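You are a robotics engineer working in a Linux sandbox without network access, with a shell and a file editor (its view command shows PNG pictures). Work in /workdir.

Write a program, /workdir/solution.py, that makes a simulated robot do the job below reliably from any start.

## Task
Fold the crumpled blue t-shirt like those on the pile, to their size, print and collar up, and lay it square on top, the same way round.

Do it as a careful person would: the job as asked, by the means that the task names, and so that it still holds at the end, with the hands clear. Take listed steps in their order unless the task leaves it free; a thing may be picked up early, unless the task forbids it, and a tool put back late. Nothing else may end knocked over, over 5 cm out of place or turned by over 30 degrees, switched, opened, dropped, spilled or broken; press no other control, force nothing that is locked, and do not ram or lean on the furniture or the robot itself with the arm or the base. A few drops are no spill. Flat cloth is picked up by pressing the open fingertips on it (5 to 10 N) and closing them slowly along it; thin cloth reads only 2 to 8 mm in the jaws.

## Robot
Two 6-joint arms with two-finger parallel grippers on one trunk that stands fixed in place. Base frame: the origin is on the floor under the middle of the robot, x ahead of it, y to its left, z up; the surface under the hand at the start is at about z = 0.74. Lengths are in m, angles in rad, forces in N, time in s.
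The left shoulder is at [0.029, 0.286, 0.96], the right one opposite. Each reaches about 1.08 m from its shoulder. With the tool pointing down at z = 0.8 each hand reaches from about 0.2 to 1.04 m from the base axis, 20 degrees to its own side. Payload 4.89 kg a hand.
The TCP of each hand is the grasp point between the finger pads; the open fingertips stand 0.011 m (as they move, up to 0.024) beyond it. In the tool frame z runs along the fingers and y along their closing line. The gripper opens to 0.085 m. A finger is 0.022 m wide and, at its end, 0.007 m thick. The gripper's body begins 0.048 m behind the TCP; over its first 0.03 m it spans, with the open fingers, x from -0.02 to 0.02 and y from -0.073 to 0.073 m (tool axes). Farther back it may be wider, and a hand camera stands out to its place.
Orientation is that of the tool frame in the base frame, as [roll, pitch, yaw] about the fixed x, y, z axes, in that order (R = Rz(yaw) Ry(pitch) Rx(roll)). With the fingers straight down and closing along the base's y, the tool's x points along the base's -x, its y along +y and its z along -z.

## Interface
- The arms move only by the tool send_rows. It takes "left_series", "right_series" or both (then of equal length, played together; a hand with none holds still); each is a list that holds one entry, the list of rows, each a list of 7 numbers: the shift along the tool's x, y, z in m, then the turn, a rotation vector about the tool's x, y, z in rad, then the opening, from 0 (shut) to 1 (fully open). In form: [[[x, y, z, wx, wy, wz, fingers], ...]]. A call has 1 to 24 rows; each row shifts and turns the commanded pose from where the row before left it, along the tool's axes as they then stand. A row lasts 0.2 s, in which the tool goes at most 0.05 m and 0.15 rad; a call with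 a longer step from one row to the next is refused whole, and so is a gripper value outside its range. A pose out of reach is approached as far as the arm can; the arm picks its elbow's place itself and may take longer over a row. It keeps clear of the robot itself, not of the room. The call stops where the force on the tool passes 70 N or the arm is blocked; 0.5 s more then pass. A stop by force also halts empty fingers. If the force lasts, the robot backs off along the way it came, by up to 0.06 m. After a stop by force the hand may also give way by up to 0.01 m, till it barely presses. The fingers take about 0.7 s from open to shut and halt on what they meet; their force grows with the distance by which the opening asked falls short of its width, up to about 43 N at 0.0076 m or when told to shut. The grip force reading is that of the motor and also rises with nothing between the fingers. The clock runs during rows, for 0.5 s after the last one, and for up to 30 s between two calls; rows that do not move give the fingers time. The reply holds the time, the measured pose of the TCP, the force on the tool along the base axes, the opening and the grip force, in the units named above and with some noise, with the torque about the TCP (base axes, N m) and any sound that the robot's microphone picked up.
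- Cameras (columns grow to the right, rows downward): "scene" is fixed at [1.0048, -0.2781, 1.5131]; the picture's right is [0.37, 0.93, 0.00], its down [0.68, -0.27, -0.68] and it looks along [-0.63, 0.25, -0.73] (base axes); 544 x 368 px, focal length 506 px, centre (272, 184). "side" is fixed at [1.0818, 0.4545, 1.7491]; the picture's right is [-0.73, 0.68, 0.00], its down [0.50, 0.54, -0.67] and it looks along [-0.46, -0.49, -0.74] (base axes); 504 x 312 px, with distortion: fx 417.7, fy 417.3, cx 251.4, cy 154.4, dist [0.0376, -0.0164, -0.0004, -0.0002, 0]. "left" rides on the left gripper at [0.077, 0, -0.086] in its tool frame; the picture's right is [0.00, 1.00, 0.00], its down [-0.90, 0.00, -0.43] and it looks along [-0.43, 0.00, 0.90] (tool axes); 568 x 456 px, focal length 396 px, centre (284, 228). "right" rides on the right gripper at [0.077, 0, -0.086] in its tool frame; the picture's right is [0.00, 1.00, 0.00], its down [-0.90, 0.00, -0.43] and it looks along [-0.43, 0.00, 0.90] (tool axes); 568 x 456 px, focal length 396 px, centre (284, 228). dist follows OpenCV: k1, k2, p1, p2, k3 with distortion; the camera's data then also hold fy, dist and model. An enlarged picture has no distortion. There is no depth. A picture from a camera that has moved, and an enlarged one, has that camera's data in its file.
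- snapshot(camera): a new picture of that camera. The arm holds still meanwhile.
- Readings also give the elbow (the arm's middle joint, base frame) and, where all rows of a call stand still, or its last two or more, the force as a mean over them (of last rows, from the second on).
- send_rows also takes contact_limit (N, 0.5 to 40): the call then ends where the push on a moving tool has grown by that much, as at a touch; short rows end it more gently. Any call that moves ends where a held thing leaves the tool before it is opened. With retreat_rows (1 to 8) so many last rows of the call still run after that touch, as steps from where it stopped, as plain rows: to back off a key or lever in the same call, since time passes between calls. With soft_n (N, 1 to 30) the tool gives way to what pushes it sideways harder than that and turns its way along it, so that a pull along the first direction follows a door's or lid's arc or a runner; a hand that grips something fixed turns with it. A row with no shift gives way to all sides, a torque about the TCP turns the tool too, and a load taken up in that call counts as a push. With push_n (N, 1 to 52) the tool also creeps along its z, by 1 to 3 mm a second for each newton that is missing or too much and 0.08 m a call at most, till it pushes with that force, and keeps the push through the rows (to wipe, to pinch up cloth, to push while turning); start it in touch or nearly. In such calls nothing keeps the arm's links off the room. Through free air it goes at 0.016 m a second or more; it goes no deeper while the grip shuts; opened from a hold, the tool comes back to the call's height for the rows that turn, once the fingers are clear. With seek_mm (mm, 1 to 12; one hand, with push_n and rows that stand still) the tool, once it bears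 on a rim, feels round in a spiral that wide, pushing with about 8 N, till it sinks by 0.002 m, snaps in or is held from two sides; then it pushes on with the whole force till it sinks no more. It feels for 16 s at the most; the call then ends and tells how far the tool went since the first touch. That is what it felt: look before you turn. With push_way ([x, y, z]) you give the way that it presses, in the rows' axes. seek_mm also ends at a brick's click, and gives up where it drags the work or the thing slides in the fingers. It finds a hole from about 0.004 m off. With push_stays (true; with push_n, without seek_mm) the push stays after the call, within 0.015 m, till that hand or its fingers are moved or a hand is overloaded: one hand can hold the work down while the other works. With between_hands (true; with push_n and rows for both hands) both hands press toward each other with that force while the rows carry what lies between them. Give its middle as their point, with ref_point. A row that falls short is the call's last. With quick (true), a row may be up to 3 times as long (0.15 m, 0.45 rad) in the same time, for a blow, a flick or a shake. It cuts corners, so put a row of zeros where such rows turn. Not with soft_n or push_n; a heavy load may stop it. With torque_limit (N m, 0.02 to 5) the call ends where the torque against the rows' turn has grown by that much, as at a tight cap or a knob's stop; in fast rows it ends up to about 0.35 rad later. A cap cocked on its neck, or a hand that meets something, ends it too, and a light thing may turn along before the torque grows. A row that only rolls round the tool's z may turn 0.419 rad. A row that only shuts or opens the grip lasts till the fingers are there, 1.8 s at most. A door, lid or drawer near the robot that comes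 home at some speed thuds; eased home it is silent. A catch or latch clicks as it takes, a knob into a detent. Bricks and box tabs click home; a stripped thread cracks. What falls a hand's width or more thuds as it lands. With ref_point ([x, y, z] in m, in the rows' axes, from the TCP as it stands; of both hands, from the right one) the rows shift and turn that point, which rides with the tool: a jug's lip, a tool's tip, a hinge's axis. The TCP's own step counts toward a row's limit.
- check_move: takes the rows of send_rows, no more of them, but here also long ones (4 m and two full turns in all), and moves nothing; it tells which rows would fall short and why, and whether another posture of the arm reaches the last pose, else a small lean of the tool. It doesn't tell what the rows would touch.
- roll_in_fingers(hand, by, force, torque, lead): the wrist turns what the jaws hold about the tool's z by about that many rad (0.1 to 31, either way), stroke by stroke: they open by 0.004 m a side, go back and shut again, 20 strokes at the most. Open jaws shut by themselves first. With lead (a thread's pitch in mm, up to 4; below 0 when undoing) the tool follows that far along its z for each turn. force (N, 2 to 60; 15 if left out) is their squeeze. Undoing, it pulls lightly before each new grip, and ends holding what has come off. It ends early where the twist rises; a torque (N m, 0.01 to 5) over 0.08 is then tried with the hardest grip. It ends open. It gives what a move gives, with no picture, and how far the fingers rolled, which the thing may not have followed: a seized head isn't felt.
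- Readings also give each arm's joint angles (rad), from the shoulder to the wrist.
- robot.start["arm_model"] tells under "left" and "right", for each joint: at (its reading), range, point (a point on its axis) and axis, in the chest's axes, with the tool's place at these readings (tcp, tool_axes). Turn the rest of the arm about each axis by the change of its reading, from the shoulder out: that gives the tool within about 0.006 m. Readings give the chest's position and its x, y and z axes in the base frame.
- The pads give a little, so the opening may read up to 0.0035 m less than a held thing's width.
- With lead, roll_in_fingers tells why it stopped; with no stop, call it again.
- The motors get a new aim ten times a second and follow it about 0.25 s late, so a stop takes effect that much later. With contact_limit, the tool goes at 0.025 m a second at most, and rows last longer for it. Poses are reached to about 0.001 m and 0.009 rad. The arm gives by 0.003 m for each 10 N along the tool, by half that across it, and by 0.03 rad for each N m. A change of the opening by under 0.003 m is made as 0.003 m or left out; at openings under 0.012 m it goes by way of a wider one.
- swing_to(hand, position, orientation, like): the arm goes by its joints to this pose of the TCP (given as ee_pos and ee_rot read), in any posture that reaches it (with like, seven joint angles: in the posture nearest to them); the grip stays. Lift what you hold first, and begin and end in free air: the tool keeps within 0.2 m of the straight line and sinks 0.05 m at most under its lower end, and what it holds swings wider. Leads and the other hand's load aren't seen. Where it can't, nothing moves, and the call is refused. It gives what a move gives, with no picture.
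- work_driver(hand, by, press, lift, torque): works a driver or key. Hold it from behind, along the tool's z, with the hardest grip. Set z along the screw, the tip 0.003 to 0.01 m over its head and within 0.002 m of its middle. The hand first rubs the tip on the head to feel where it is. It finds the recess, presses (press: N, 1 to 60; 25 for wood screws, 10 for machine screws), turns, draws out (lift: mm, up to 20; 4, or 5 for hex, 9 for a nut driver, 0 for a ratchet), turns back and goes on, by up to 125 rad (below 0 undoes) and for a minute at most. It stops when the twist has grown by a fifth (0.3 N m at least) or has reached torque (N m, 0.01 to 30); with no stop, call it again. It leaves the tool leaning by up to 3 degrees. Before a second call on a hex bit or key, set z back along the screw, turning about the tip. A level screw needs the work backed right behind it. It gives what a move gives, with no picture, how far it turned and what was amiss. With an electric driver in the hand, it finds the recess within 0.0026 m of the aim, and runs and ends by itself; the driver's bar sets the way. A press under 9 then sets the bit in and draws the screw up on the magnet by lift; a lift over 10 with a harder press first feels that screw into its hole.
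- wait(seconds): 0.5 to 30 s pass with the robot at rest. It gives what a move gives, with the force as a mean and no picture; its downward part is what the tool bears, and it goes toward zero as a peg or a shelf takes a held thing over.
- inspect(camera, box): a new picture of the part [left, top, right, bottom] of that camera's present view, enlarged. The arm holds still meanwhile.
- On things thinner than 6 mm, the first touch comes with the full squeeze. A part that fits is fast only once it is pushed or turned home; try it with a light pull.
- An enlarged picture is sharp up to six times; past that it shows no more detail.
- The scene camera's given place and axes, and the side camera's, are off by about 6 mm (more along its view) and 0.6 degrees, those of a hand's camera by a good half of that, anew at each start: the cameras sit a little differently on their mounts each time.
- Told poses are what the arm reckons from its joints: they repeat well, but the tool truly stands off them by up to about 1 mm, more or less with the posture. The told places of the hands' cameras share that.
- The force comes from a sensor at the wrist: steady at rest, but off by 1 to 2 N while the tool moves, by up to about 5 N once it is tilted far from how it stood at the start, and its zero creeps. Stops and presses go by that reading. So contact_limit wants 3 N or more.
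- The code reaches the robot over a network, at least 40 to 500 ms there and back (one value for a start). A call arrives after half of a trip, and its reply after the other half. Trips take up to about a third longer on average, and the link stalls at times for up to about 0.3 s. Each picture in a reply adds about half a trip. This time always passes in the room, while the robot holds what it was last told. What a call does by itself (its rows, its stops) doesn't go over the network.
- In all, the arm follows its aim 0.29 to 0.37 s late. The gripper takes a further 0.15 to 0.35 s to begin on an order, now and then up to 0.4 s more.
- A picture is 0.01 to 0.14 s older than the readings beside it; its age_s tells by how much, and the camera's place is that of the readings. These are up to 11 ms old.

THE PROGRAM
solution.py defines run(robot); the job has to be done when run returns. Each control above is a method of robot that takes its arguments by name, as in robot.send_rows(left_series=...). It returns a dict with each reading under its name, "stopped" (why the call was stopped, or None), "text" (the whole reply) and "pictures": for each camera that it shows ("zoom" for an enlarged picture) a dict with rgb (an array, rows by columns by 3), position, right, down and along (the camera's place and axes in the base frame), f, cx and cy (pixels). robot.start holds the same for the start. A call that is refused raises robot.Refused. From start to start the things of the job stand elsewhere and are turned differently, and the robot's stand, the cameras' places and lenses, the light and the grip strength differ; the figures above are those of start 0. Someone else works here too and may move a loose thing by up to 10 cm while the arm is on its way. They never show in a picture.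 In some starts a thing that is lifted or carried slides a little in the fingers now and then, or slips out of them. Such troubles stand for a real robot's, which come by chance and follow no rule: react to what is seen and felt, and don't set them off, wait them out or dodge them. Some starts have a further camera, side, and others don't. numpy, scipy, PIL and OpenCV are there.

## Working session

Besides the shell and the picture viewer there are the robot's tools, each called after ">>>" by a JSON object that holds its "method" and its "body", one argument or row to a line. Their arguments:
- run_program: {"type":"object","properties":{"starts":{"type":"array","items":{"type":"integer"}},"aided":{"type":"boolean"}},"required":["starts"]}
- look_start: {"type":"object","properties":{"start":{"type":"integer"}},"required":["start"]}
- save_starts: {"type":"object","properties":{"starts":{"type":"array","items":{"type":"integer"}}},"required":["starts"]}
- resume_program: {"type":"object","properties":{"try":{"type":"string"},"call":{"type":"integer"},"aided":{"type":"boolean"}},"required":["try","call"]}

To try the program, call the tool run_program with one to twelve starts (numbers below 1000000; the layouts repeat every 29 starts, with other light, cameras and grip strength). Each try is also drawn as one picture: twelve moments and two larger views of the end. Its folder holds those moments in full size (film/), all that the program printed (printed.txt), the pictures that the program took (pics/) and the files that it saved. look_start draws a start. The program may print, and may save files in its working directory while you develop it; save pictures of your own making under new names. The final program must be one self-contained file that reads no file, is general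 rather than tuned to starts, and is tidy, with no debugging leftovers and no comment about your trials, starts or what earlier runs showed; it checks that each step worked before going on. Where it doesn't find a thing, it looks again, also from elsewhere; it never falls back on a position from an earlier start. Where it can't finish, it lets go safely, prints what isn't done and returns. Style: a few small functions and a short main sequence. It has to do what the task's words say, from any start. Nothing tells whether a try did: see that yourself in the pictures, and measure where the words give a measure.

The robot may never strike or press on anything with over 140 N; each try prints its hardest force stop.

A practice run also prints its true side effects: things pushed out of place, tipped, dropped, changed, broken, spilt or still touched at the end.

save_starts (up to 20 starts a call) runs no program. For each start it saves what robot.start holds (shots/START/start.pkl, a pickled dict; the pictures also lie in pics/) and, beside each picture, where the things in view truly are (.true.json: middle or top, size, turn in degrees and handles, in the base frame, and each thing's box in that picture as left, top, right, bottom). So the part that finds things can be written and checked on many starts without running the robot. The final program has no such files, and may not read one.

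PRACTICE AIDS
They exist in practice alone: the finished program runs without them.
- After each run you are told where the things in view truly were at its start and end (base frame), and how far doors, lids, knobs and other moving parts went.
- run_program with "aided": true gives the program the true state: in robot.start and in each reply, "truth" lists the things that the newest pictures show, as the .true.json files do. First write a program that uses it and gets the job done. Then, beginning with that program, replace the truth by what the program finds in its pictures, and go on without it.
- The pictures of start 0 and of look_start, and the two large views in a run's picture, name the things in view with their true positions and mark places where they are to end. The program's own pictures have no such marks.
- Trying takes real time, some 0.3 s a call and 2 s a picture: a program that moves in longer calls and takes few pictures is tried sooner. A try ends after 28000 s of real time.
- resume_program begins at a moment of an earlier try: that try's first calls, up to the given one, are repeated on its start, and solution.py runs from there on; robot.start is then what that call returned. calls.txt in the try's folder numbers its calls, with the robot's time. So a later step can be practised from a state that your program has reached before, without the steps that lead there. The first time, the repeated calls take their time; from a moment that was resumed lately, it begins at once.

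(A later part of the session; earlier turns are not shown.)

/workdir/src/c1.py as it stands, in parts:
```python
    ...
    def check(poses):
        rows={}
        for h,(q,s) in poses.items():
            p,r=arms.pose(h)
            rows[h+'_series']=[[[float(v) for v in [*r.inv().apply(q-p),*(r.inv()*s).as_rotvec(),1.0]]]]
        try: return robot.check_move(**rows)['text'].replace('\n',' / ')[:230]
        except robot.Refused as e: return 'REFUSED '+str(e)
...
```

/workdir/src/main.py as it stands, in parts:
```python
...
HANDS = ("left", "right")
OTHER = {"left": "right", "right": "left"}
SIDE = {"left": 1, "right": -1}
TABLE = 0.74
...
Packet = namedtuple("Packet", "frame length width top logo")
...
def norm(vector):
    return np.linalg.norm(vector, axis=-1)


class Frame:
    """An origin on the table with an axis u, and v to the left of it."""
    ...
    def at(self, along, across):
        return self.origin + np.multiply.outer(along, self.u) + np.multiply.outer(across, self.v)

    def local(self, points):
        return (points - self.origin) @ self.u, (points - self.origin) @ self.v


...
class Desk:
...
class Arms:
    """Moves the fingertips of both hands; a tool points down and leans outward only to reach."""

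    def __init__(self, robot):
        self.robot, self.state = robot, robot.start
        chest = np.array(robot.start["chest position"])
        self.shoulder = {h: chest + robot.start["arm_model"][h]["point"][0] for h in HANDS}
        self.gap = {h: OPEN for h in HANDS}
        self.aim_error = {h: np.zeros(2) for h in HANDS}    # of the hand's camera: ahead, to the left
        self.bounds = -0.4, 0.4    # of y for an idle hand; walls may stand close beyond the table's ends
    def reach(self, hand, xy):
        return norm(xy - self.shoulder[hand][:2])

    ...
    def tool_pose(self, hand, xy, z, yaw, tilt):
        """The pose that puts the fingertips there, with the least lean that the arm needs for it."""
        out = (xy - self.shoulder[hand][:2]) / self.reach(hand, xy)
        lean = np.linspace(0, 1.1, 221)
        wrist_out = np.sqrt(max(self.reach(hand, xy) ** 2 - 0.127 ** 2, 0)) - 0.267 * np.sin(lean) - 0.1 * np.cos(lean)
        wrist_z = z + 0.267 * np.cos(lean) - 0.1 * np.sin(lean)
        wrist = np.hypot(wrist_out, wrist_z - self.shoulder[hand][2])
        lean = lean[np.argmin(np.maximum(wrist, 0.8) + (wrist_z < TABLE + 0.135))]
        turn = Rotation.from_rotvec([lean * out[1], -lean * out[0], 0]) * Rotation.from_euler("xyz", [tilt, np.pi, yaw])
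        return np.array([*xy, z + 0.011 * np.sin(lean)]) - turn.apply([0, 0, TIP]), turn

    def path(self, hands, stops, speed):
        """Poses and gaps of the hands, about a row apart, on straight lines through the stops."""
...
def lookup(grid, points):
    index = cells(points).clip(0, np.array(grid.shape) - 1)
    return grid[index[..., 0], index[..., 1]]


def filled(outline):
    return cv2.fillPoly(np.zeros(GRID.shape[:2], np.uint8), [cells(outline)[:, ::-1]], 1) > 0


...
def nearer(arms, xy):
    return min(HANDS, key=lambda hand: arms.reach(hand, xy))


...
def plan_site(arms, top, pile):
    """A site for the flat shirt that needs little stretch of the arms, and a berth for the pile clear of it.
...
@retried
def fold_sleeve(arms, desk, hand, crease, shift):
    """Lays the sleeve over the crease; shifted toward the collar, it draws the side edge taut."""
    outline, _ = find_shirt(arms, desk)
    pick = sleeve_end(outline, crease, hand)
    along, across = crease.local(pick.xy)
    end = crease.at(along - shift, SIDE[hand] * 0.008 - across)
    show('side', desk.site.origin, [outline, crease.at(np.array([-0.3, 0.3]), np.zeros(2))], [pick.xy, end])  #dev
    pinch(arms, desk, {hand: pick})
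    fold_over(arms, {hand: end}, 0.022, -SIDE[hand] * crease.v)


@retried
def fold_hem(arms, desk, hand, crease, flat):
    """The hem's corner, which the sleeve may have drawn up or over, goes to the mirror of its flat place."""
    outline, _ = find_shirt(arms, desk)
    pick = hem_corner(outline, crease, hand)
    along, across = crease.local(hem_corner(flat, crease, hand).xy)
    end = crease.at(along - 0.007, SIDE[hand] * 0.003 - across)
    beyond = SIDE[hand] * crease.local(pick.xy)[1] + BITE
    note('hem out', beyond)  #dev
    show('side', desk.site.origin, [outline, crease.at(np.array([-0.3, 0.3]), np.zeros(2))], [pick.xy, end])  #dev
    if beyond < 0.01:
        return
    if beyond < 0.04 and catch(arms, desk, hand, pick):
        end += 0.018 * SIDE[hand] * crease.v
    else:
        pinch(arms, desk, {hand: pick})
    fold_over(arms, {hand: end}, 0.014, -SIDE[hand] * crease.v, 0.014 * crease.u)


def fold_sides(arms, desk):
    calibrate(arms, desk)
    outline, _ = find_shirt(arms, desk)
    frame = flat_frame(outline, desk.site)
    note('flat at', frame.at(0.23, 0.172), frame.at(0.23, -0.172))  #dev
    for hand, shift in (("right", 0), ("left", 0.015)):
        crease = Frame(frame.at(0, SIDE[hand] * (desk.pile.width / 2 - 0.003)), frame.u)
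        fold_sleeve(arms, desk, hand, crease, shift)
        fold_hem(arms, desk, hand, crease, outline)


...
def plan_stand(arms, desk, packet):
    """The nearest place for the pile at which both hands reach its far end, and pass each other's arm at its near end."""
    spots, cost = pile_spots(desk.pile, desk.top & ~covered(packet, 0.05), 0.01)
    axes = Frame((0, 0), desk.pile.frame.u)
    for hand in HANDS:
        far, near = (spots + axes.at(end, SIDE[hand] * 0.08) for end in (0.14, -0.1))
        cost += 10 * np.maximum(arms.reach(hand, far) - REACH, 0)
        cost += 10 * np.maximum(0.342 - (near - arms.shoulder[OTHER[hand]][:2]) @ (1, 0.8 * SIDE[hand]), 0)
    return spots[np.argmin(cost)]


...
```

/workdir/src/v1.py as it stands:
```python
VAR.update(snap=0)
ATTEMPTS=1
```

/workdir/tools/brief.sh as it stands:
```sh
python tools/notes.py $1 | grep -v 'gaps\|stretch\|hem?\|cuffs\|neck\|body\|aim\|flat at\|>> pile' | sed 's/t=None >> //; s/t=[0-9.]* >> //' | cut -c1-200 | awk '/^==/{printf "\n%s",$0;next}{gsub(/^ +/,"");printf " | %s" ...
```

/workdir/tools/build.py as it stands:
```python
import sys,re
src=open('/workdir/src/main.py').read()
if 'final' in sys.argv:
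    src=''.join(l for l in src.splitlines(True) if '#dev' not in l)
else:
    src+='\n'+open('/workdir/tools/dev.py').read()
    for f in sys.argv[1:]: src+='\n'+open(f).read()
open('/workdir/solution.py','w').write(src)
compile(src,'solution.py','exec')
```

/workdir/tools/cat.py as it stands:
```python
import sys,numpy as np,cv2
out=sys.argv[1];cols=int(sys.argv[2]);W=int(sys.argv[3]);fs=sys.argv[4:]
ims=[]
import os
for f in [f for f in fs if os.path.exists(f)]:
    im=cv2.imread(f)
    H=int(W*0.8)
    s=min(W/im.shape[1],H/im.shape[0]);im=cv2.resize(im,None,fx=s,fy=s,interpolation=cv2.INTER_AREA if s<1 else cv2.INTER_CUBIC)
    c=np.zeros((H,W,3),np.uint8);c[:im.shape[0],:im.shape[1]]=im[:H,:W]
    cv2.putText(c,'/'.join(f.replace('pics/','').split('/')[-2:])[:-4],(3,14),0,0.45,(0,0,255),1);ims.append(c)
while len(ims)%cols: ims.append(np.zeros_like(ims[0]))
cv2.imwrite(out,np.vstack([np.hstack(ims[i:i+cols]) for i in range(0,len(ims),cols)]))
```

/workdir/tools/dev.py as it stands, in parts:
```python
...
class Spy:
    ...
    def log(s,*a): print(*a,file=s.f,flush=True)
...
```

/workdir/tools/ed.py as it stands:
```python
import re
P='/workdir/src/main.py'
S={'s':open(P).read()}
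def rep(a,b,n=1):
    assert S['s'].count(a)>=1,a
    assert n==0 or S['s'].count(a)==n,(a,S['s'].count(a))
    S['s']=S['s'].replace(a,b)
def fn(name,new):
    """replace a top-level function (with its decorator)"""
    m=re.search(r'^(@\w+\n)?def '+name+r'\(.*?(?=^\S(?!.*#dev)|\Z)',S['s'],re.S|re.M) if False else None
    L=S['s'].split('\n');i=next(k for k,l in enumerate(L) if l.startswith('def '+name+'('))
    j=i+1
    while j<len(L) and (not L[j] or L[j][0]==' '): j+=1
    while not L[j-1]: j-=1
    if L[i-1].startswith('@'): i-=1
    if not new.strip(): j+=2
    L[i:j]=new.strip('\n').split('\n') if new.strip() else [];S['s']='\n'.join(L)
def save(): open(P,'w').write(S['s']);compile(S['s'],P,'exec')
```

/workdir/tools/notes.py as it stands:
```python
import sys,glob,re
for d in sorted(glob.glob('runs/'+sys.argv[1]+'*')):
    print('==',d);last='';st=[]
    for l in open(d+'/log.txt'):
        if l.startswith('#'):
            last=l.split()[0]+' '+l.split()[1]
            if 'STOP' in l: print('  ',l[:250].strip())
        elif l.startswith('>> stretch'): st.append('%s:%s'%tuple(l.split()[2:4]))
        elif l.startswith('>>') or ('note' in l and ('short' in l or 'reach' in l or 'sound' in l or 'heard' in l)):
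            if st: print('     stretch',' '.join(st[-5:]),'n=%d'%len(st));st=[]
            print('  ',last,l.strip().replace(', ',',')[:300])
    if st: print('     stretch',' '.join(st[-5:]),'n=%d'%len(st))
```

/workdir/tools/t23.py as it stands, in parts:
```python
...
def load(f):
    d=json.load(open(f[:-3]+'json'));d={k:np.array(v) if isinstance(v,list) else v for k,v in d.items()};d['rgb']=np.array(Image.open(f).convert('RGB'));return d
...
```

```bash
cd /workdir; cut -c1-250 runs/051_start17/check.txt
```

```text
{'left': array([0.06  , 0.42  , 0.9599]), 'right': array([ 0.06  , -0.42  ,  0.9599])}
0.05 0 0 0.266 [ 0.  0. -1.] right hand would fall short: row 1 (row 1: the arm would meet the robot's body; short by 0.027 m and 0.0 rad; no clear posture reaches the last pose from here; it does with the tool turned by [-0.227, -0.122, 0.0] rad abo
0.05 0 0.1 0.266 [-0.09 -0.04 -1.  ] every row is in reach
0.05 0 0.2 0.266 [-0.18 -0.09 -0.98] every row is in reach
0.05 -0.015 0 0.279 [ 0.  0. -1.] every row is in reach
0.05 -0.015 0.1 0.279 [-0.09 -0.04 -1.  ] every row is in reach
0.05 -0.015 0.2 0.279 [-0.18 -0.09 -0.98] every row is in reach
0.05 -0.03 0 0.292 [ 0.  0. -1.] every row is in reach
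0.05 -0.03 0.1 0.292 [-0.09 -0.04 -1.  ] every row is in reach
0.05 -0.03 0.2 0.292 [-0.18 -0.09 -0.98] every row is in reach
0.035 0 0 0.274 [ 0.  0. -1.] right hand would fall short: row 1 (row 1: the arm would meet the robot's body; short by 0.004 m and 0.0 rad; no clear posture reaches the last pose from here; it does with the tool turned by [-0.227, -0.122, 0.0] rad ab
0.035 0 0.1 0.274 [-0.09 -0.04 -1.  ] every row is in reach
0.035 0 0.2 0.274 [-0.18 -0.09 -0.98] every row is in reach
0.035 -0.015 0 0.286 [ 0.  0. -1.] every row is in reach
0.035 -0.015 0.1 0.286 [-0.09 -0.04 -1.  ] every row is in reach
0.035 -0.015 0.2 0.286 [-0.18 -0.09 -0.98] every row is in reach
0.035 -0.03 0 0.299 [ 0.  0. -1.] every row is in reach
0.035 -0.03 0.1 0.299 [-0.09 -0.04 -1.  ] every row is in reach
0.035 -0.03 0.2 0.299 [-0.18 -0.09 -0.98] every row is in reach
0.025 0 0 0.279 [ 0.  0. -1.] every row is in reach
0.025 0 0.1 0.279 [-0.09 -0.04 -1.  ] every row is in reach
0.025 0 0.2 0.279 [-0.18 -0.09 -0.98] every row is in reach
0.025 -0.015 0 0.292 [ 0.  0. -1.] every row is in reach
0.025 -0.015 0.1 0.292 [-0.09 -0.04 -1.  ] every row is in reach
0.025 -0.015 0.2 0.292 [-0.18 -0.09 -0.98] every row is in reach
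0.025 -0.03 0 0.304 [ 0.  0. -1.] every row is in reach
0.025 -0.03 0.1 0.304 [-0.09 -0.04 -1.  ] every row is in reach
0.025 -0.03 0.2 0.304 [-0.18 -0.09 -0.98] every row is in reach
0.015 0 0 0.285 [ 0.  0. -1.] every row is in reach
0.015 0 0.1 0.285 [-0.09 -0.04 -1.  ] every row is in reach
0.015 0 0.2 0.285 [-0.18 -0.09 -0.98] every row is in reach
0.015 -0.015 0 0.297 [ 0.  0. -1.] every row is in reach
0.015 -0.015 0.1 0.297 [-0.09 -0.04 -1.  ] every row is in reach
0.015 -0.015 0.2 0.297 [-0.18 -0.09 -0.98] every row is in reach
0.015 -0.03 0 0.31 [ 0.  0. -1.] every row is in reach
0.015 -0.03 0.1 0.31 [-0.09 -0.04 -1.  ] every row is in reach
0.015 -0.03 0.2 0.31 [-0.18 -0.09 -0.98] every row is in reach
polar -60 0.26 right hand would fall short: row 1 (row 1: the arm would meet the robot's body; short by 0.07 m and 0.0 rad; no clear posture reaches the last pose from here; it does with the tool turned by [-0.227, -0.122, 0.0] rad about the bas
polar -60 0.28 every row is in reach
polar -60 0.3 every row is in reach
polar -60 0.32 every row is in reach
polar -30 0.26 right hand would fall short: row 1 (row 1: the arm would meet the robot's body; short by 0.038 m and 0.0 rad; no clear posture reaches the last pose from here; it does with the tool turned by [-0.227, -0.122, 0.0] rad about the ba
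polar -30 0.28 every row is in reach
polar -30 0.3 every row is in reach
polar -30 0.32 every row is in reach
polar 0 0.26 right hand would fall short: row 1 (row 1: the arm would meet the robot's body; short by 0.062 m and 0.0 rad; no clear posture reaches the last pose from here; it does with the tool turned by [-0.227, -0.122, 0.0] rad about the ba
polar 0 0.28 every row is in reach
polar 0 0.3 every row is in reach
polar 0 0.32 every row is in reach
polar 30 0.26 right hand would fall short: row 1 (row 1: the arm would meet the robot's body; short by 0.148 m and 0.0 rad; no clear posture reaches the last pose from here; it does with the tool turned by [-0.244, 0.087, 0.0] rad about the bas
polar 30 0.28 right hand would fall short: row 1 (row 1: the arm would meet the robot's body; short by 0.13 m and 0.0 rad; another posture of the arm reaches the last pose)
polar 30 0.3 every row is in reach
polar 30 0.32 every row is in reach
polar 60 0.26 right hand would fall short: row 1 (row 1: the arm would meet the robot's body; short by 0.265 m and 0.0 rad; no clear posture reaches the last pose from here)
polar 60 0.28 right hand would fall short: row 1 (row 1: the arm would meet the robot's body; short by 0.264 m and 0.0 rad; no clear posture reaches the last pose from here; it does with the tool turned by [-0.122, 0.227, 0.0] rad about the bas
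polar 60 0.3 right hand would fall short: row 1 (row 1: the arm would meet the robot's body; short by 0.266 m and 0.0 rad; another posture of the arm reaches the last pose)
polar 60 0.32 right hand would fall short: row 1 (row 1: the arm would meet the robot's body; short by 0.267 m and 0.0 rad; another posture of the arm reaches the last pose)
lay 0.04 left hand would fall short: row 1 (row 1: the arm would meet the other arm; short by 0.043 m and 0.017 rad; another posture of the arm reaches the last pose)
lay 0.06 left hand would fall short: row 1 (row 1: the arm would meet the other arm; short by 0.036 m and 0.017 rad; another posture of the arm reaches the last pose)
lay 0.08 left hand would fall short: row 1 (row 1: the arm would meet the other arm; short by 0.018 m and 0.017 rad; another posture of the arm reaches the last pose)
lay 0.1 left hand would fall short: row 1 (row 1: the arm would meet the other arm; short by 0.004 m and 0.0 rad; another posture of the arm reaches the last pose)
lay 0.12 every row is in reach
```

```bash
cd /workdir; python - <<'E'
import sys
sys.path.insert(0,'tools')
from ed import *
rep("a tool points down and leans outward only to reach.","a tool points down and leans only to reach.")
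rep("""        lean = lean[np.argmin(np.maximum(wrist, 0.8) + (wrist_z < TABLE + 0.135))]
""","""        lean = lean[np.argmin(np.maximum(wrist, 0.8) + (wrist_z < TABLE + 0.135))]
        lean -= 2 * max(0.31 - self.reach(hand, xy), 0)
""")
rep("z + 0.011 * np.sin(lean)]","z + 0.011 * np.sin(abs(lean))]")
rep("np.maximum(0.342 - (near","np.maximum(0.385 - (near")
rep("def fold_hem(arms, desk, hand, crease, flat):","def fold_hem(arms, desk, hand, crease, flat, shift):")
rep("end = crease.at(along - 0.007, SIDE[hand] * 0.003 - across)","end = crease.at(along - shift, SIDE[hand] * 0.003 - across)")
rep("""    for hand, shift in (("right", 0), ("left", 0.015)):""","""    for hand, sleeve_shift, hem_shift in (("right", 0, 0.014), ("left", 0.015, 0.004)):""")
rep("fold_sleeve(arms, desk, hand, crease, shift)\n        fold_hem(arms, desk, hand, crease, outline)","fold_sleeve(arms, desk, hand, crease, sleeve_shift)\n        fold_hem(arms, desk, hand, crease, outline, hem_shift)")
save()
E
cat > tools/t31.py <<'E'
import pickle,glob,re,sys
src=''.join(l for l in open('src/main.py') if '#dev' not in l);exec(src)
T=pickle.load(open('tools/tables.pkl','rb'))
T[22]['box']=np.array([[0.18,-0.15],[0.18+0.99,-0.15+0.99],[0.18+0.99+0.495,-0.15+0.495],[0.18+0.495,-0.15-0.495]],np.float32)
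class R: start=pickle.load(open('shots/0/start.pkl','rb'))
arms=Arms(R)
P={}
for d in sorted(glob.glob('runs/03[3-8]_*')+glob.glob('runs/04[456]_*')+glob.glob('runs/050_*')):
    try: l=next(l for l in open(d+'/log.txt') if l.startswith('>> pile'))
    except Exception: continue
    P[int(d.split('start')[1])%29]=[float(x) for x in re.findall(r'-?\d+\.?\d*(?:e-?\d+)?',l)]
for k in range(29):
    v=P[k];pile=Packet(Frame(v[:2],np.array([np.cos(np.radians(v[2])),np.sin(np.radians(v[2]))])),0.239,0.208,0.778,None)
    top=filled(T[k]['box']);site,berth=plan_site(arms,top,pile)
    desk=Desk(top,pile._replace(frame=Frame(berth,pile.frame.u)),site,berth)
    packet=Packet(Frame(site.at(0.115,0),site.u),0.238,0.2,None,None)
    st=plan_stand(arms,desk,packet);F=Frame(st,pile.frame.u)
    far=max(arms.reach(h,F.at(0.14,SIDE[h]*0.08)) for h in HANDS)
    near=min((F.at(-0.1,SIDE[h]*0.08)-arms.shoulder[OTHER[h]][:2])@(1,0.8*SIDE[h]) for h in HANDS)
    out=[]
    for a,b in ((pile.frame.origin,berth),(berth,st),(st,pile.frame.origin)):
        m=a;h=nearer(arms,m)
        for ax,size in ((pile.frame.u,0.239),(pile.frame.v,0.208)):
            dist=(b-m)@ax
            if abs(dist)>0.005 and norm(b-a)>0.015:
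                s=m-(size/2+0.05)*np.sign(dist)*ax;m=m+dist*ax
                r=s-arms.shoulder[h][:2]
                out.append('%s%.2f@%d%s'%(h[0],norm(r),np.degrees(np.arctan2(r[1],r[0])),'' if lookup(top,s) else '(off)'))
    print(k,np.round(v[:3],2),'site',site.origin.round(2),'berth',np.round(pile.frame.local(berth),2),'stand',np.round(desk.pile.frame.local(st),2),'far %.2f near %.2f'%(far,near),*out)
E
python tools/t31.py
```

```text
0 [ 0.6  -0.32 -4.5 ] site [0.69 0.09] berth [0. 0.] stand [0. 0.] far 0.96 near 0.59
1 [  0.8   -0.24 -16.74] site [0.78 0.  ] berth [ 0.04 -0.16] stand [-0.15  0.04] far 1.04 near 0.69 r0.62@21 r0.88@20 r0.90@-2 r0.55@-9 r0.46@18(off) r0.67@-7
2 [ 0.53 -0.32 -0.  ] site [0.61 0.13] berth [0. 0.] stand [0. 0.] far 0.90 near 0.52
3 [ 0.67 -0.18 26.56] site [0.66 0.21] berth [0. 0.] stand [0. 0.] far 0.85 near 0.70
4 [  0.67  -0.42 -19.21] site [0.69 0.  ] berth [0. 0.] stand [-0.09  0.01] far 1.04 near 0.58 r0.78@-4 r0.49@-13 r0.38@13 r0.69@12
5 [  0.73  -0.3  -32.59] site [0.74 0.12] berth [0. 0.] stand [-0.07  0.  ] far 1.03 near 0.79 r0.81@2 r0.53@28
6 [  0.83  -0.38 -26.56] site [0.79 0.02] berth [0. 0.] stand [-0.19  0.01] far 1.03 near 0.75 r0.92@-2 r0.53@-1 r0.50@25 r0.86@12
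7 [ 0.69 -0.35 27.53] site [0.69 0.03] berth [0. 0.] stand [0. 0.] far 0.96 near 0.58
8 [  0.72  -0.34 -26.56] site [0.78 0.11] berth [0. 0.] stand [-0.08  0.01] far 1.04 near 0.74 r0.82@0 r0.53@-2 r0.49@24 r0.77@17
9 [ 0.72 -0.48 25.57] site [0.74 0.  ] berth [0. 0.] stand [0.   0.04] far 1.04 near 0.52 r0.75@-15 r0.59@10
10 [ 0.67 -0.29 27.54] site [0.66 0.09] berth [0. 0.] stand [0. 0.] far 0.90 near 0.61
11 [  0.66  -0.34 -10.3 ] site [0.69 0.09] berth [0. 0.] stand [0. 0.] far 1.03 near 0.65
12 [ 0.54 -0.31  9.69] site [0.61 0.12] berth [0. 0.] stand [0. 0.] far 0.87 near 0.51
13 [  0.54  -0.42 -18.43] site [0.62 0.06] berth [0. 0.] stand [0. 0.] far 1.03 near 0.50
14 [ 0.66 -0.11 17.29] site [0.69 0.11] berth [-0.04 -0.16] stand [0. 0.] far 0.93 near 0.64 r0.84@25 r0.68@40 r0.46@11 r0.70@0
15 [  0.55  -0.24 -27.59] site [0.65 0.21] berth [0. 0.] stand [0. 0.] far 0.92 near 0.67
16 [ 0.53 -0.34 -3.21] site [0.59 0.11] berth [0. 0.] stand [0. 0.] far 0.92 near 0.50
17 [ 0.43 -0.49 26.56] site [0.56 0.  ] berth [0. 0.] stand [ 0.14 -0.  ] far 0.93 near 0.39 r0.27@-33 r0.65@5
18 [ 0.61 -0.28 -8.17] site [0.69 0.14] berth [0. 0.] stand [0. 0.] far 0.95 near 0.64
19 [  0.58  -0.63 -11.91] site [0.63 0.  ] berth [0. 0.] stand [-0.09  0.15] far 1.04 near 0.42 r0.73@-19 r0.53@-40 r0.29@-2 r0.59@8
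20 [ 0.65 -0.28 -0.  ] site [0.69 0.13] berth [0. 0.] stand [0. 0.] far 0.96 near 0.66
21 [ 0.44 -0.35 -0.  ] site [0.59 0.1 ] berth [0. 0.] stand [0. 0.] far 0.86 near 0.40
22 [  0.61  -0.1  -34.69] site [ 0.63 -0.17] berth [0.   0.36] stand [0. 0.] far 0.95 near 0.81 r0.50@23 l0.84@-6
23 [ 0.74 -0.42  9.6 ] site [0.74 0.  ] berth [0. 0.] stand [-0.01  0.06] far 1.04 near 0.64 r0.84@1 r0.71@-12 r0.49@2 r0.67@17
24 [ 0.59 -0.32 -4.58] site [0.61 0.13] berth [0. 0.] stand [0. 0.] far 0.95 near 0.58
25 [ 0.43 -0.39  8.29] site [0.56 0.06] berth [0. 0.] stand [0.05 0.  ] far 0.89 near 0.38 r0.20@0 r0.59@5
26 [  0.72  -0.42 -18.43] site [0.78 0.02] berth [0. 0.] stand [-0.1   0.07] far 1.04 near 0.68 r0.83@-4 r0.53@-12 r0.46@18(off) r0.76@15
27 [ 0.68 -0.61 18.2 ] site [0.67 0.  ] berth [0. 0.] stand [0.   0.14] far 1.04 near 0.45 r0.75@-26 r0.54@9
28 [ 0.6  -0.21  8.48] site [0.64 0.19] berth [0. 0.] stand [0. 0.] far 0.86 near 0.65
```

```bash
cd /workdir; grep -h '>> \(pile\|stand\|SETB\)\|would meet' runs/037_start83/log.txt runs/035_start54/log.txt | cut -c1-200; python - <<'E'
import numpy as np,re
R=[]
for l in open('runs/034_start46/check.txt'):
    t=l.split()
    if t[0]!='lay': continue
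    yaw,x,y=map(float,t[1:4]);a=np.radians(yaw);u=np.array([np.cos(a),np.sin(a)]);v=np.array([-u[1],u[0]])
    n=np.array([x,y])-0.1*u+0.08*v-[0.06,-0.42];m=re.search(r'the arm would meet the ([a-z\' ]+); short by ([\d.]+)',l)
    if n@(1,0.8)<0.46: R.append((round(n@(1,0.8),3),yaw,x,y,n.round(3).tolist(),m.groups() if m else l.split(None,4)[4][:60].strip()))
for r in sorted(R): print(*r)
E
```

```text
>> pile [0.426, -0.393] 8.294 0.24 0.206 0.775 [-0.036, 0.006]
>> pile [0.425, -0.392] 7.235 0.238 0.206 0.777 [-0.035, 0.005]
>> stand [0.01, 0.0]
>> pile [0.426, -0.393] 8.294 0.238 0.207 0.772 [-0.035, 0.007]
>> SETBACK the sides are not folded straight
>> pile [0.426, -0.394] 9.462 0.239 0.207 0.771 [-0.034, 0.008]
>> SETBACK the hem does not show
0.093 28.0 0.42 -0.62 [0.234, -0.176] ('other arm', '0.109')
0.124 15.0 0.42 -0.62 [0.243, -0.149] ('other arm', '0.095')
0.149 28.0 0.42 -0.55 [0.234, -0.106] ('other arm', '0.074')
0.153 28.0 0.48 -0.62 [0.294, -0.176] ('other arm', '0.043')
0.164 0.0 0.42 -0.62 [0.26, -0.12] ('other arm', '0.068')
0.18 15.0 0.42 -0.55 [0.243, -0.079] ('other arm', '0.055')
0.184 15.0 0.48 -0.62 [0.303, -0.149] ('other arm', '0.038')
0.205 28.0 0.42 -0.48 [0.234, -0.036] ('other arm', '0.087')
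0.209 28.0 0.48 -0.55 [0.294, -0.106] ('other arm', '0.027')
0.22 0.0 0.42 -0.55 [0.26, -0.05] ('other arm', '0.031')
0.224 0.0 0.48 -0.62 [0.32, -0.12] ('other arm', '0.016')
0.233 28.0 0.56 -0.62 [0.374, -0.176] every row is in reach
0.236 15.0 0.42 -0.48 [0.243, -0.009] ('other arm', '0.031')
0.24 15.0 0.48 -0.55 [0.303, -0.079] ('other arm', '0.009')
0.243 -28.0 0.42 -0.62 [0.309, -0.082] ('other arm', '0.012')
0.261 28.0 0.42 -0.41 [0.234, 0.034] ('other arm', '0.045')
0.264 15.0 0.56 -0.62 [0.383, -0.149] every row is in reach
0.265 28.0 0.48 -0.48 [0.294, -0.036] ('other arm', '0.025')
0.276 0.0 0.42 -0.48 [0.26, 0.02] every row is in reach
0.28 0.0 0.48 -0.55 [0.32, -0.05] every row is in reach
0.289 28.0 0.56 -0.55 [0.374, -0.106] every row is in reach
0.292 15.0 0.42 -0.41 [0.243, 0.061] every row is in reach
0.296 15.0 0.48 -0.48 [0.303, -0.009] every row is in reach
0.299 -28.0 0.42 -0.55 [0.309, -0.012] every row is in reach
0.303 -28.0 0.48 -0.62 [0.369, -0.082] every row is in reach
0.304 0.0 0.56 -0.62 [0.4, -0.12] every row is in reach
0.317 28.0 0.42 -0.34 [0.234, 0.104] every row is in reach
0.32 15.0 0.56 -0.55 [0.383, -0.079] every row is in reach
0.321 28.0 0.48 -0.41 [0.294, 0.034] ('other arm', '0.015')
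0.332 0.0 0.42 -0.41 [0.26, 0.09] every row is in reach
0.333 28.0 0.66 -0.62 [0.474, -0.176] left hand would fall short: row 1 (row 1: joint 3 at its end
0.336 0.0 0.48 -0.48 [0.32, 0.02] every row is in reach
0.345 28.0 0.56 -0.48 [0.374, -0.036] every row is in reach
0.348 15.0 0.42 -0.34 [0.243, 0.131] every row is in reach
0.352 15.0 0.48 -0.41 [0.303, 0.061] every row is in reach
0.355 -28.0 0.42 -0.48 [0.309, 0.058] every row is in reach
0.359 -28.0 0.48 -0.55 [0.369, -0.012] every row is in reach
0.36 0.0 0.56 -0.55 [0.4, -0.05] every row is in reach
0.364 15.0 0.66 -0.62 [0.483, -0.149] every row is in reach
0.376 15.0 0.56 -0.48 [0.383, -0.009] every row is in reach
0.377 28.0 0.48 -0.34 [0.294, 0.104] every row is in reach
0.383 -28.0 0.56 -0.62 [0.449, -0.082] every row is in reach
0.388 0.0 0.42 -0.34 [0.26, 0.16] every row is in reach
0.389 28.0 0.42 -0.25 [0.234, 0.194] every row is in reach
0.389 28.0 0.66 -0.55 [0.474, -0.106] every row is in reach
0.392 0.0 0.48 -0.41 [0.32, 0.09] every row is in reach
0.401 28.0 0.56 -0.41 [0.374, 0.034] every row is in reach
0.404 0.0 0.66 -0.62 [0.5, -0.12] every row is in reach
0.408 15.0 0.48 -0.34 [0.303, 0.131] every row is in reach
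0.411 -28.0 0.42 -0.41 [0.309, 0.128] ("robot's body", '0.009')
0.415 -28.0 0.48 -0.48 [0.369, 0.058] every row is in reach
0.416 0.0 0.56 -0.48 [0.4, 0.02] every row is in reach
0.42 15.0 0.42 -0.25 [0.243, 0.221] every row is in reach
0.42 15.0 0.66 -0.55 [0.483, -0.079] every row is in reach
0.432 15.0 0.56 -0.41 [0.383, 0.061] every row is in reach
0.439 -28.0 0.56 -0.55 [0.449, -0.012] every row is in reach
0.445 28.0 0.66 -0.48 [0.474, -0.036] every row is in reach
0.448 0.0 0.48 -0.34 [0.32, 0.16] every row is in reach
0.449 28.0 0.48 -0.25 [0.294, 0.194] every row is in reach
0.457 28.0 0.56 -0.34 [0.374, 0.104] every row is in reach
0.46 0.0 0.42 -0.25 [0.26, 0.25] every row is in reach
0.46 0.0 0.66 -0.55 [0.5, -0.05] every row is in reach
```

```bash
cd /workdir; python - <<'E'
import sys
sys.path.insert(0,'tools')
from ed import *
rep("""        cost += 10 * np.maximum(0.385 - (near""","""        berth = 0.28 + 0.22 * max(SIDE[hand] * axes.yaw, 0)
        cost += 10 * np.maximum(berth - (near""".replace("berth","leeway"))
save()
E
python tools/t31.py | grep '^\(17\|19\|21\|25\|27\|9\|13\|16\) '; python tools/build.py src/v1.py; cp src/main.py src/main_052.py
```

```text
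9 [ 0.72 -0.48 25.57] site [0.74 0.  ] berth [0. 0.] stand [0.   0.04] far 1.04 near 0.52 r0.75@-15 r0.59@10
13 [  0.54  -0.42 -18.43] site [0.62 0.06] berth [0. 0.] stand [0. 0.] far 1.03 near 0.50
16 [ 0.53 -0.34 -3.21] site [0.59 0.11] berth [0. 0.] stand [0. 0.] far 0.92 near 0.50
17 [ 0.43 -0.49 26.56] site [0.56 0.  ] berth [0. 0.] stand [ 0.14 -0.  ] far 0.93 near 0.39 r0.27@-33 r0.65@5
19 [  0.58  -0.63 -11.91] site [0.63 0.  ] berth [0. 0.] stand [-0.13  0.11] far 1.04 near 0.35 r0.73@-19 r0.49@-43 r0.25@-10(off) r0.57@4
21 [ 0.44 -0.35 -0.  ] site [0.59 0.1 ] berth [0. 0.] stand [0. 0.] far 0.86 near 0.40
25 [ 0.43 -0.39  8.29] site [0.56 0.06] berth [0. 0.] stand [0. 0.] far 0.87 near 0.33
27 [ 0.68 -0.61 18.2 ] site [0.67 0.  ] berth [0. 0.] stand [0.   0.14] far 1.04 near 0.45 r0.75@-26 r0.54@9
```

>>> {"method": "run_program", "body": {
  "starts": [336,338,335,346,344,365]
}}

```text
start 336: the program ran to its end; ended at 245 s after 106 calls; force stops 0; side effects: none; picture: runs/052_start336/film.png
truly, at the start (base frame, m): blue t-shirt middle [0.419, -0.06, 0.766], its own corners (two of the hem, then the upper outer ends) [[0.361, -0.075, 0.746], [0.393, -0.032, 0.742], [0.424, -0.094, 0.741], [0.437, 0.085, 0.747]], the middle of its top edge [0.464, -0.027, 0.742], 20% lying open; folded blue t-shirt middle [0.443, -0.481, 0.771], turned -63.0 degrees; folded blue t-shirt middle [0.446, -0.488, 0.75], turned -65.0 degrees
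truly, at the end (base frame, m): blue t-shirt middle [0.706, 0.004, 0.755], its own corners (two of the hem, then the upper outer ends) [[0.839, 0.06, 0.75], [0.809, -0.033, 0.757], [0.682, -0.079, 0.754], [0.621, 0.078, 0.755]], the middle of its top edge [0.814, 0.01, 0.753], 28% lying open; folded blue t-shirt middle [0.443, -0.481, 0.771], turned -63.0 degrees; folded blue t-shirt middle [0.446, -0.488, 0.75], turned -65.0 degrees
the shirt is not folded neatly
not done: the shirt does not lie neatly folded on the pile

start 338: the program ran to its end; ended at 228 s after 107 calls; force stops 0; side effects: none; picture: runs/052_start338/film.png
truly, at the start (base frame, m): blue t-shirt middle [0.569, -0.249, 0.766], its own corners (two of the hem, then the upper outer ends) [[0.521, -0.284, 0.746], [0.536, -0.232, 0.742], [0.587, -0.279, 0.741], [0.533, -0.107, 0.747]], the middle of its top edge [0.599, -0.202, 0.742], 20% lying open; folded blue t-shirt middle [0.587, -0.627, 0.771], turned -101.0 degrees; folded blue t-shirt middle [0.584, -0.64, 0.75], turned -104.0 degrees
truly, at the end (base frame, m): blue t-shirt middle [0.736, 0.016, 0.754], its own corners (two of the hem, then the upper outer ends) [[0.86, 0.052, 0.753], [0.863, -0.023, 0.753], [0.711, -0.035, 0.75], [0.677, 0.108, 0.756]], the middle of its top edge [0.846, 0.015, 0.75], 27% lying open; folded blue t-shirt middle [0.587, -0.627, 0.771], turned -101.0 degrees; folded blue t-shirt middle [0.584, -0.64, 0.75], turned -104.0 degrees
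the shirt is not folded neatly
not done: the shirt does not lie neatly folded on the pile

start 335: the program ran to its end; ended at 262 s after 118 calls; force stops 0; side effects: none; picture: runs/052_start335/film.png
truly, at the start (base frame, m): blue t-shirt middle [0.464, -0.023, 0.766], its own corners (two of the hem, then the upper outer ends) [[0.415, -0.056, 0.746], [0.431, -0.005, 0.742], [0.48, -0.054, 0.741], [0.434, 0.12, 0.747]], the middle of its top edge [0.496, 0.023, 0.742], 20% lying open; folded blue t-shirt middle [0.53, -0.34, 0.771], turned -92.0 degrees; folded blue t-shirt middle [0.527, -0.351, 0.75], turned -95.0 degrees
truly, at the end (base frame, m): blue t-shirt middle [0.516, -0.34, 0.795], its own corners (two of the hem, then the upper outer ends) [[0.62, -0.328, 0.798], [0.637, -0.408, 0.797], [0.498, -0.411, 0.791], [0.526, -0.262, 0.791]], the middle of its top edge [0.637, -0.345, 0.791], 28% lying open; folded blue t-shirt middle [0.53, -0.34, 0.771], turned -92.0 degrees; folded blue t-shirt middle [0.527, -0.351, 0.75], turned -95.0 degrees
a corner of the shirt sticks out
not done: the shirt does not lie neatly folded on the pile

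start 346: the program ran to its end; ended at 257 s after 109 calls; force stops 0; side effects: none; picture: runs/052_start346/film.png
truly, at the start (base frame, m): blue t-shirt middle [0.561, -0.326, 0.766], its own corners (two of the hem, then the upper outer ends) [[0.502, -0.331, 0.746], [0.541, -0.295, 0.742], [0.56, -0.361, 0.741], [0.604, -0.186, 0.747]], the middle of its top edge [0.611, -0.301, 0.742], 20% lying open; folded blue t-shirt middle [0.685, -0.603, 0.771], turned -70.0 degrees; folded blue t-shirt middle [0.688, -0.606, 0.75], turned -73.0 degrees
truly, at the end (base frame, m): blue t-shirt middle [0.666, -0.615, 0.794], its own corners (two of the hem, then the upper outer ends) [[0.773, -0.545, 0.787], [0.805, -0.627, 0.792], [0.678, -0.681, 0.79], [0.64, -0.539, 0.79]], the middle of its top edge [0.775, -0.59, 0.788], 29% lying open

start 344: the program ran to its end; ended at 222 s after 94 calls; force stops 0; side effects: none; picture: runs/052_start344/film.png
truly, at the start (base frame, m): blue t-shirt middle [0.381, -0.059, 0.766], its own corners (two of the hem, then the upper outer ends) [[0.323, -0.075, 0.746], [0.355, -0.032, 0.742], [0.387, -0.093, 0.741], [0.396, 0.087, 0.747]], the middle of its top edge [0.425, -0.025, 0.742], 20% lying open; folded blue t-shirt middle [0.43, -0.389, 0.771], turned -80.0 degrees; folded blue t-shirt middle [0.433, -0.39, 0.75], turned -83.0 degrees
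truly, at the end (base frame, m): blue t-shirt middle [0.712, 0.057, 0.754], its own corners (two of the hem, then the upper outer ends) [[0.827, 0.086, 0.756], [0.829, 0.02, 0.753], [0.707, 0.056, 0.751], [0.643, 0.137, 0.755]], the middle of its top edge [0.833, 0.049, 0.749], 27% lying open; folded blue t-shirt middle [0.43, -0.389, 0.771], turned -80.0 degrees; folded blue t-shirt middle [0.433, -0.39, 0.75], turned -83.0 degrees
the shirt is not folded neatly
not done: the shirt does not lie neatly folded on the pile

start 365: the program ran to its end; ended at 297 s after 126 calls; force stops 0; side effects: none; picture: runs/052_start365/film.png
truly, at the start (base frame, m): blue t-shirt middle [0.419, -0.06, 0.766], its own corners (two of the hem, then the upper outer ends) [[0.361, -0.075, 0.746], [0.393, -0.032, 0.742], [0.424, -0.094, 0.741], [0.437, 0.085, 0.747]], the middle of its top edge [0.464, -0.027, 0.742], 20% lying open; folded blue t-shirt middle [0.443, -0.481, 0.771], turned -63.0 degrees; folded blue t-shirt middle [0.445, -0.489, 0.75], turned -65.0 degrees
truly, at the end (base frame, m): blue t-shirt middle [0.409, -0.495, 0.794], its own corners (two of the hem, then the upper outer ends) [[0.501, -0.392, 0.791], [0.542, -0.464, 0.784], [0.441, -0.56, 0.79], [0.336, -0.453, 0.79]], the middle of its top edge [0.508, -0.435, 0.79], 29% lying open
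```

```bash
cd /workdir; sh tools/brief.sh 052 | cut -c1-900; python tools/t29.py 052; cp view/a.png view/s.png; python tools/cat.py view/p.png 6 310 $(for s in 335 336 338 344 346 365; do ls runs/052_start$s/d*strip.png | head -1; done) $(for s in 335 336 338 344 346 365; do ls runs/052_start$s/d*packet.png | head -1; done) runs/052_start335/d*final.png runs/052_start346/d*final.png runs/052_start365/d*final.png
```

```text
== runs/052_start335 | >> layout 32321 {'snap': 0} | #7 site [0.6,0.1] 0.888 berth [0.0,0.0] [0.522,-0.344] | #11 aside [0.0,0.01] 0.0 | #29 slant 0.344 0.005 0.128 | #57 misfit 0.0 0.0 | #72 hem out 0.066 | #86 hem out 0.062 | #93 strip 0.481 0.199 0.212 0.193 -0.603 | #104 packet 0.232 0.203 0.21 0.944 | #104 neat [-0.003,-0.003,0.003,-0.0] 0.915 0.893 50.92 [-0.034,0.009] | #104 stand [0.0,0.0] | #106 packet 0.233 0.204 0.21 0.942 | #106 neat [-0.002,-0.002,0.003,-0.0] 0.918 0.894 50.94 [-0.034,0.009] | #114 neat [0.004,0.01,0.003,0.004] 0.874 0.898 54.08 [-0.03,0.007] | #114 tips [0.02,0.01,0.008,0.008] | #114 SETBACK Setback('a corner of the shirt sticks out')
== runs/052_start336 | >> layout 28310 {'snap': 0} | #7 site [0.6,0.0] 0.841 berth [0.0,0.0] [0.436,-0.478] | #11 aside [0.0,0.0] 0.0 | #28 slant 0.337 0.032 0.137 | #55 misfit 0.0 0.0 | #70 hem out 0.065 | #84 hem out 0.063 | #91 strip 0.476 0.202 0.213 0.194 0.871 | #102 packet 0.242 0.202 0.211 0.911 | #102 neat [0.002,0.002,0.003,0.001] 0.887 0.743 47.94 [-0.051,0.004] | #102 SETBACK Setback('the shirt is not folded neatly')
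== runs/052_start338 | >> layout 26475 {'snap': 0} | #7 site [0.63,0.0] 0.868 berth [0.0,0.0] [0.585,-0.63] | #11 aside [0.0,0.0] 0.0 | #28 slant 0.291 0.025 0.085 | #56 misfit 0.4 0.0 | #71 hem out 0.068 | #85 hem out 0.061 | #92 strip 0.467 0.193 0.207 0.19 -3.313 | #103 packet 0.241 0.201 0.208 0.93 | #103 neat [0.001,0.001,0.001,-0.0] 0.912 0.78 48.66 [-0.047,-0.004] | #103 SETBACK Setback('the shirt is not folded neatly')
== runs/052_start344 | >> layout 33200 {'snap': 0} | #7 site [0.61,0.06] 0.877 berth [0.0,0.0] [0.424,-0.394] | #11 aside [0.0,0.0] 0.0 | #43 misfit 0.0 0.0 | #58 hem out 0.061 | #72 hem out 0.072 | #79 strip 0.484 0.204 0.209 0.196 -2.451 | #90 packet 0.234 0.204 0.209 0.934 | #90 neat [-0.002,-0.002,0.001,0.002] 0.927 0.731 44.52 [-0.037,-0.004] | #90 SETBACK Setback('the shirt is not folded neatly')
== runs/052_start346 | >> layout 25386 {'snap': 0} | #7 site [0.67,0.0] 0.905 berth [0.0,0.0] [0.681,-0.608] | #11 aside [0.0,0.0] 0.0 | #42 misfit 0.0 0.0 | #57 hem out 0.062 | #71 hem out 0.06 | #78 strip 0.476 0.21 0.214 0.202 -3.073 | #89 packet 0.242 0.211 0.219 0.923 | #89 neat [0.002,0.002,0.004,0.008] 0.888 0.914 52.7 [-0.042,-0.001] | #89 stand [-0.0,0.13] | #95 slid [0.006,-0.009] | #97 packet 0.242 0.211 0.219 0.923 | #97 neat [0.002,0.002,0.004,0.007] 0.889 0.914 52.56 [-0.042,-0.001] | #105 neat [0.004,-0.002,0.016,0.003] 0.889 0.886 51.24 [-0.041,-0.005] | #105 tips [0.012,0.01,0.007,0.012] | #109 back [0.005,0.01] 15.141
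== runs/052_start365 | >> layout 28947 {'snap': 0} | #7 site [0.61,0.0] 0.85 berth [0.0,0.0] [0.436,-0.493] | #11 aside [0.0,0.0] 0.0 | #30 slant 0.335 -0.051 0.012 | #58 misfit 0.0 0.0 | #73 hem out 0.071 | #87 hem out 0.059 | #94 strip 0.484 0.204 0.209 0.194 -1.792 | #96 t=216.3 real=22/937 send_rows [9] {'push_n': 7} STOP:stopped in row 9 (right hand): the held thing left the tool; the commanded pose is now the measured one L [0.4024, 0.0716, 0.7674] F[-0.4, 0 | #106 packet 0.236 0.205 0.217 0.932 | #106 neat [-0.001,-0.001,0.006,0.003] 0.901 0.88 52.46 [-0.042,0.002] | #106 stand [0.14,0.0] | #112 slid [0.005,-0.005] | #114 packet 0.235 0.205 0.218 0.939 | #114 neat [0.0,0.0,0.008,0.002] 0.9 0.884 52.2 [-0.041,0.002] | #122 neat [0.004,0.004,0.006,0.002] 0.903 0.882 52.28 [-0.035,0.002] | #122 tips [0.01,0.011,0.006,0.008] | #126 back [0.017,-0.002] 27.35
```

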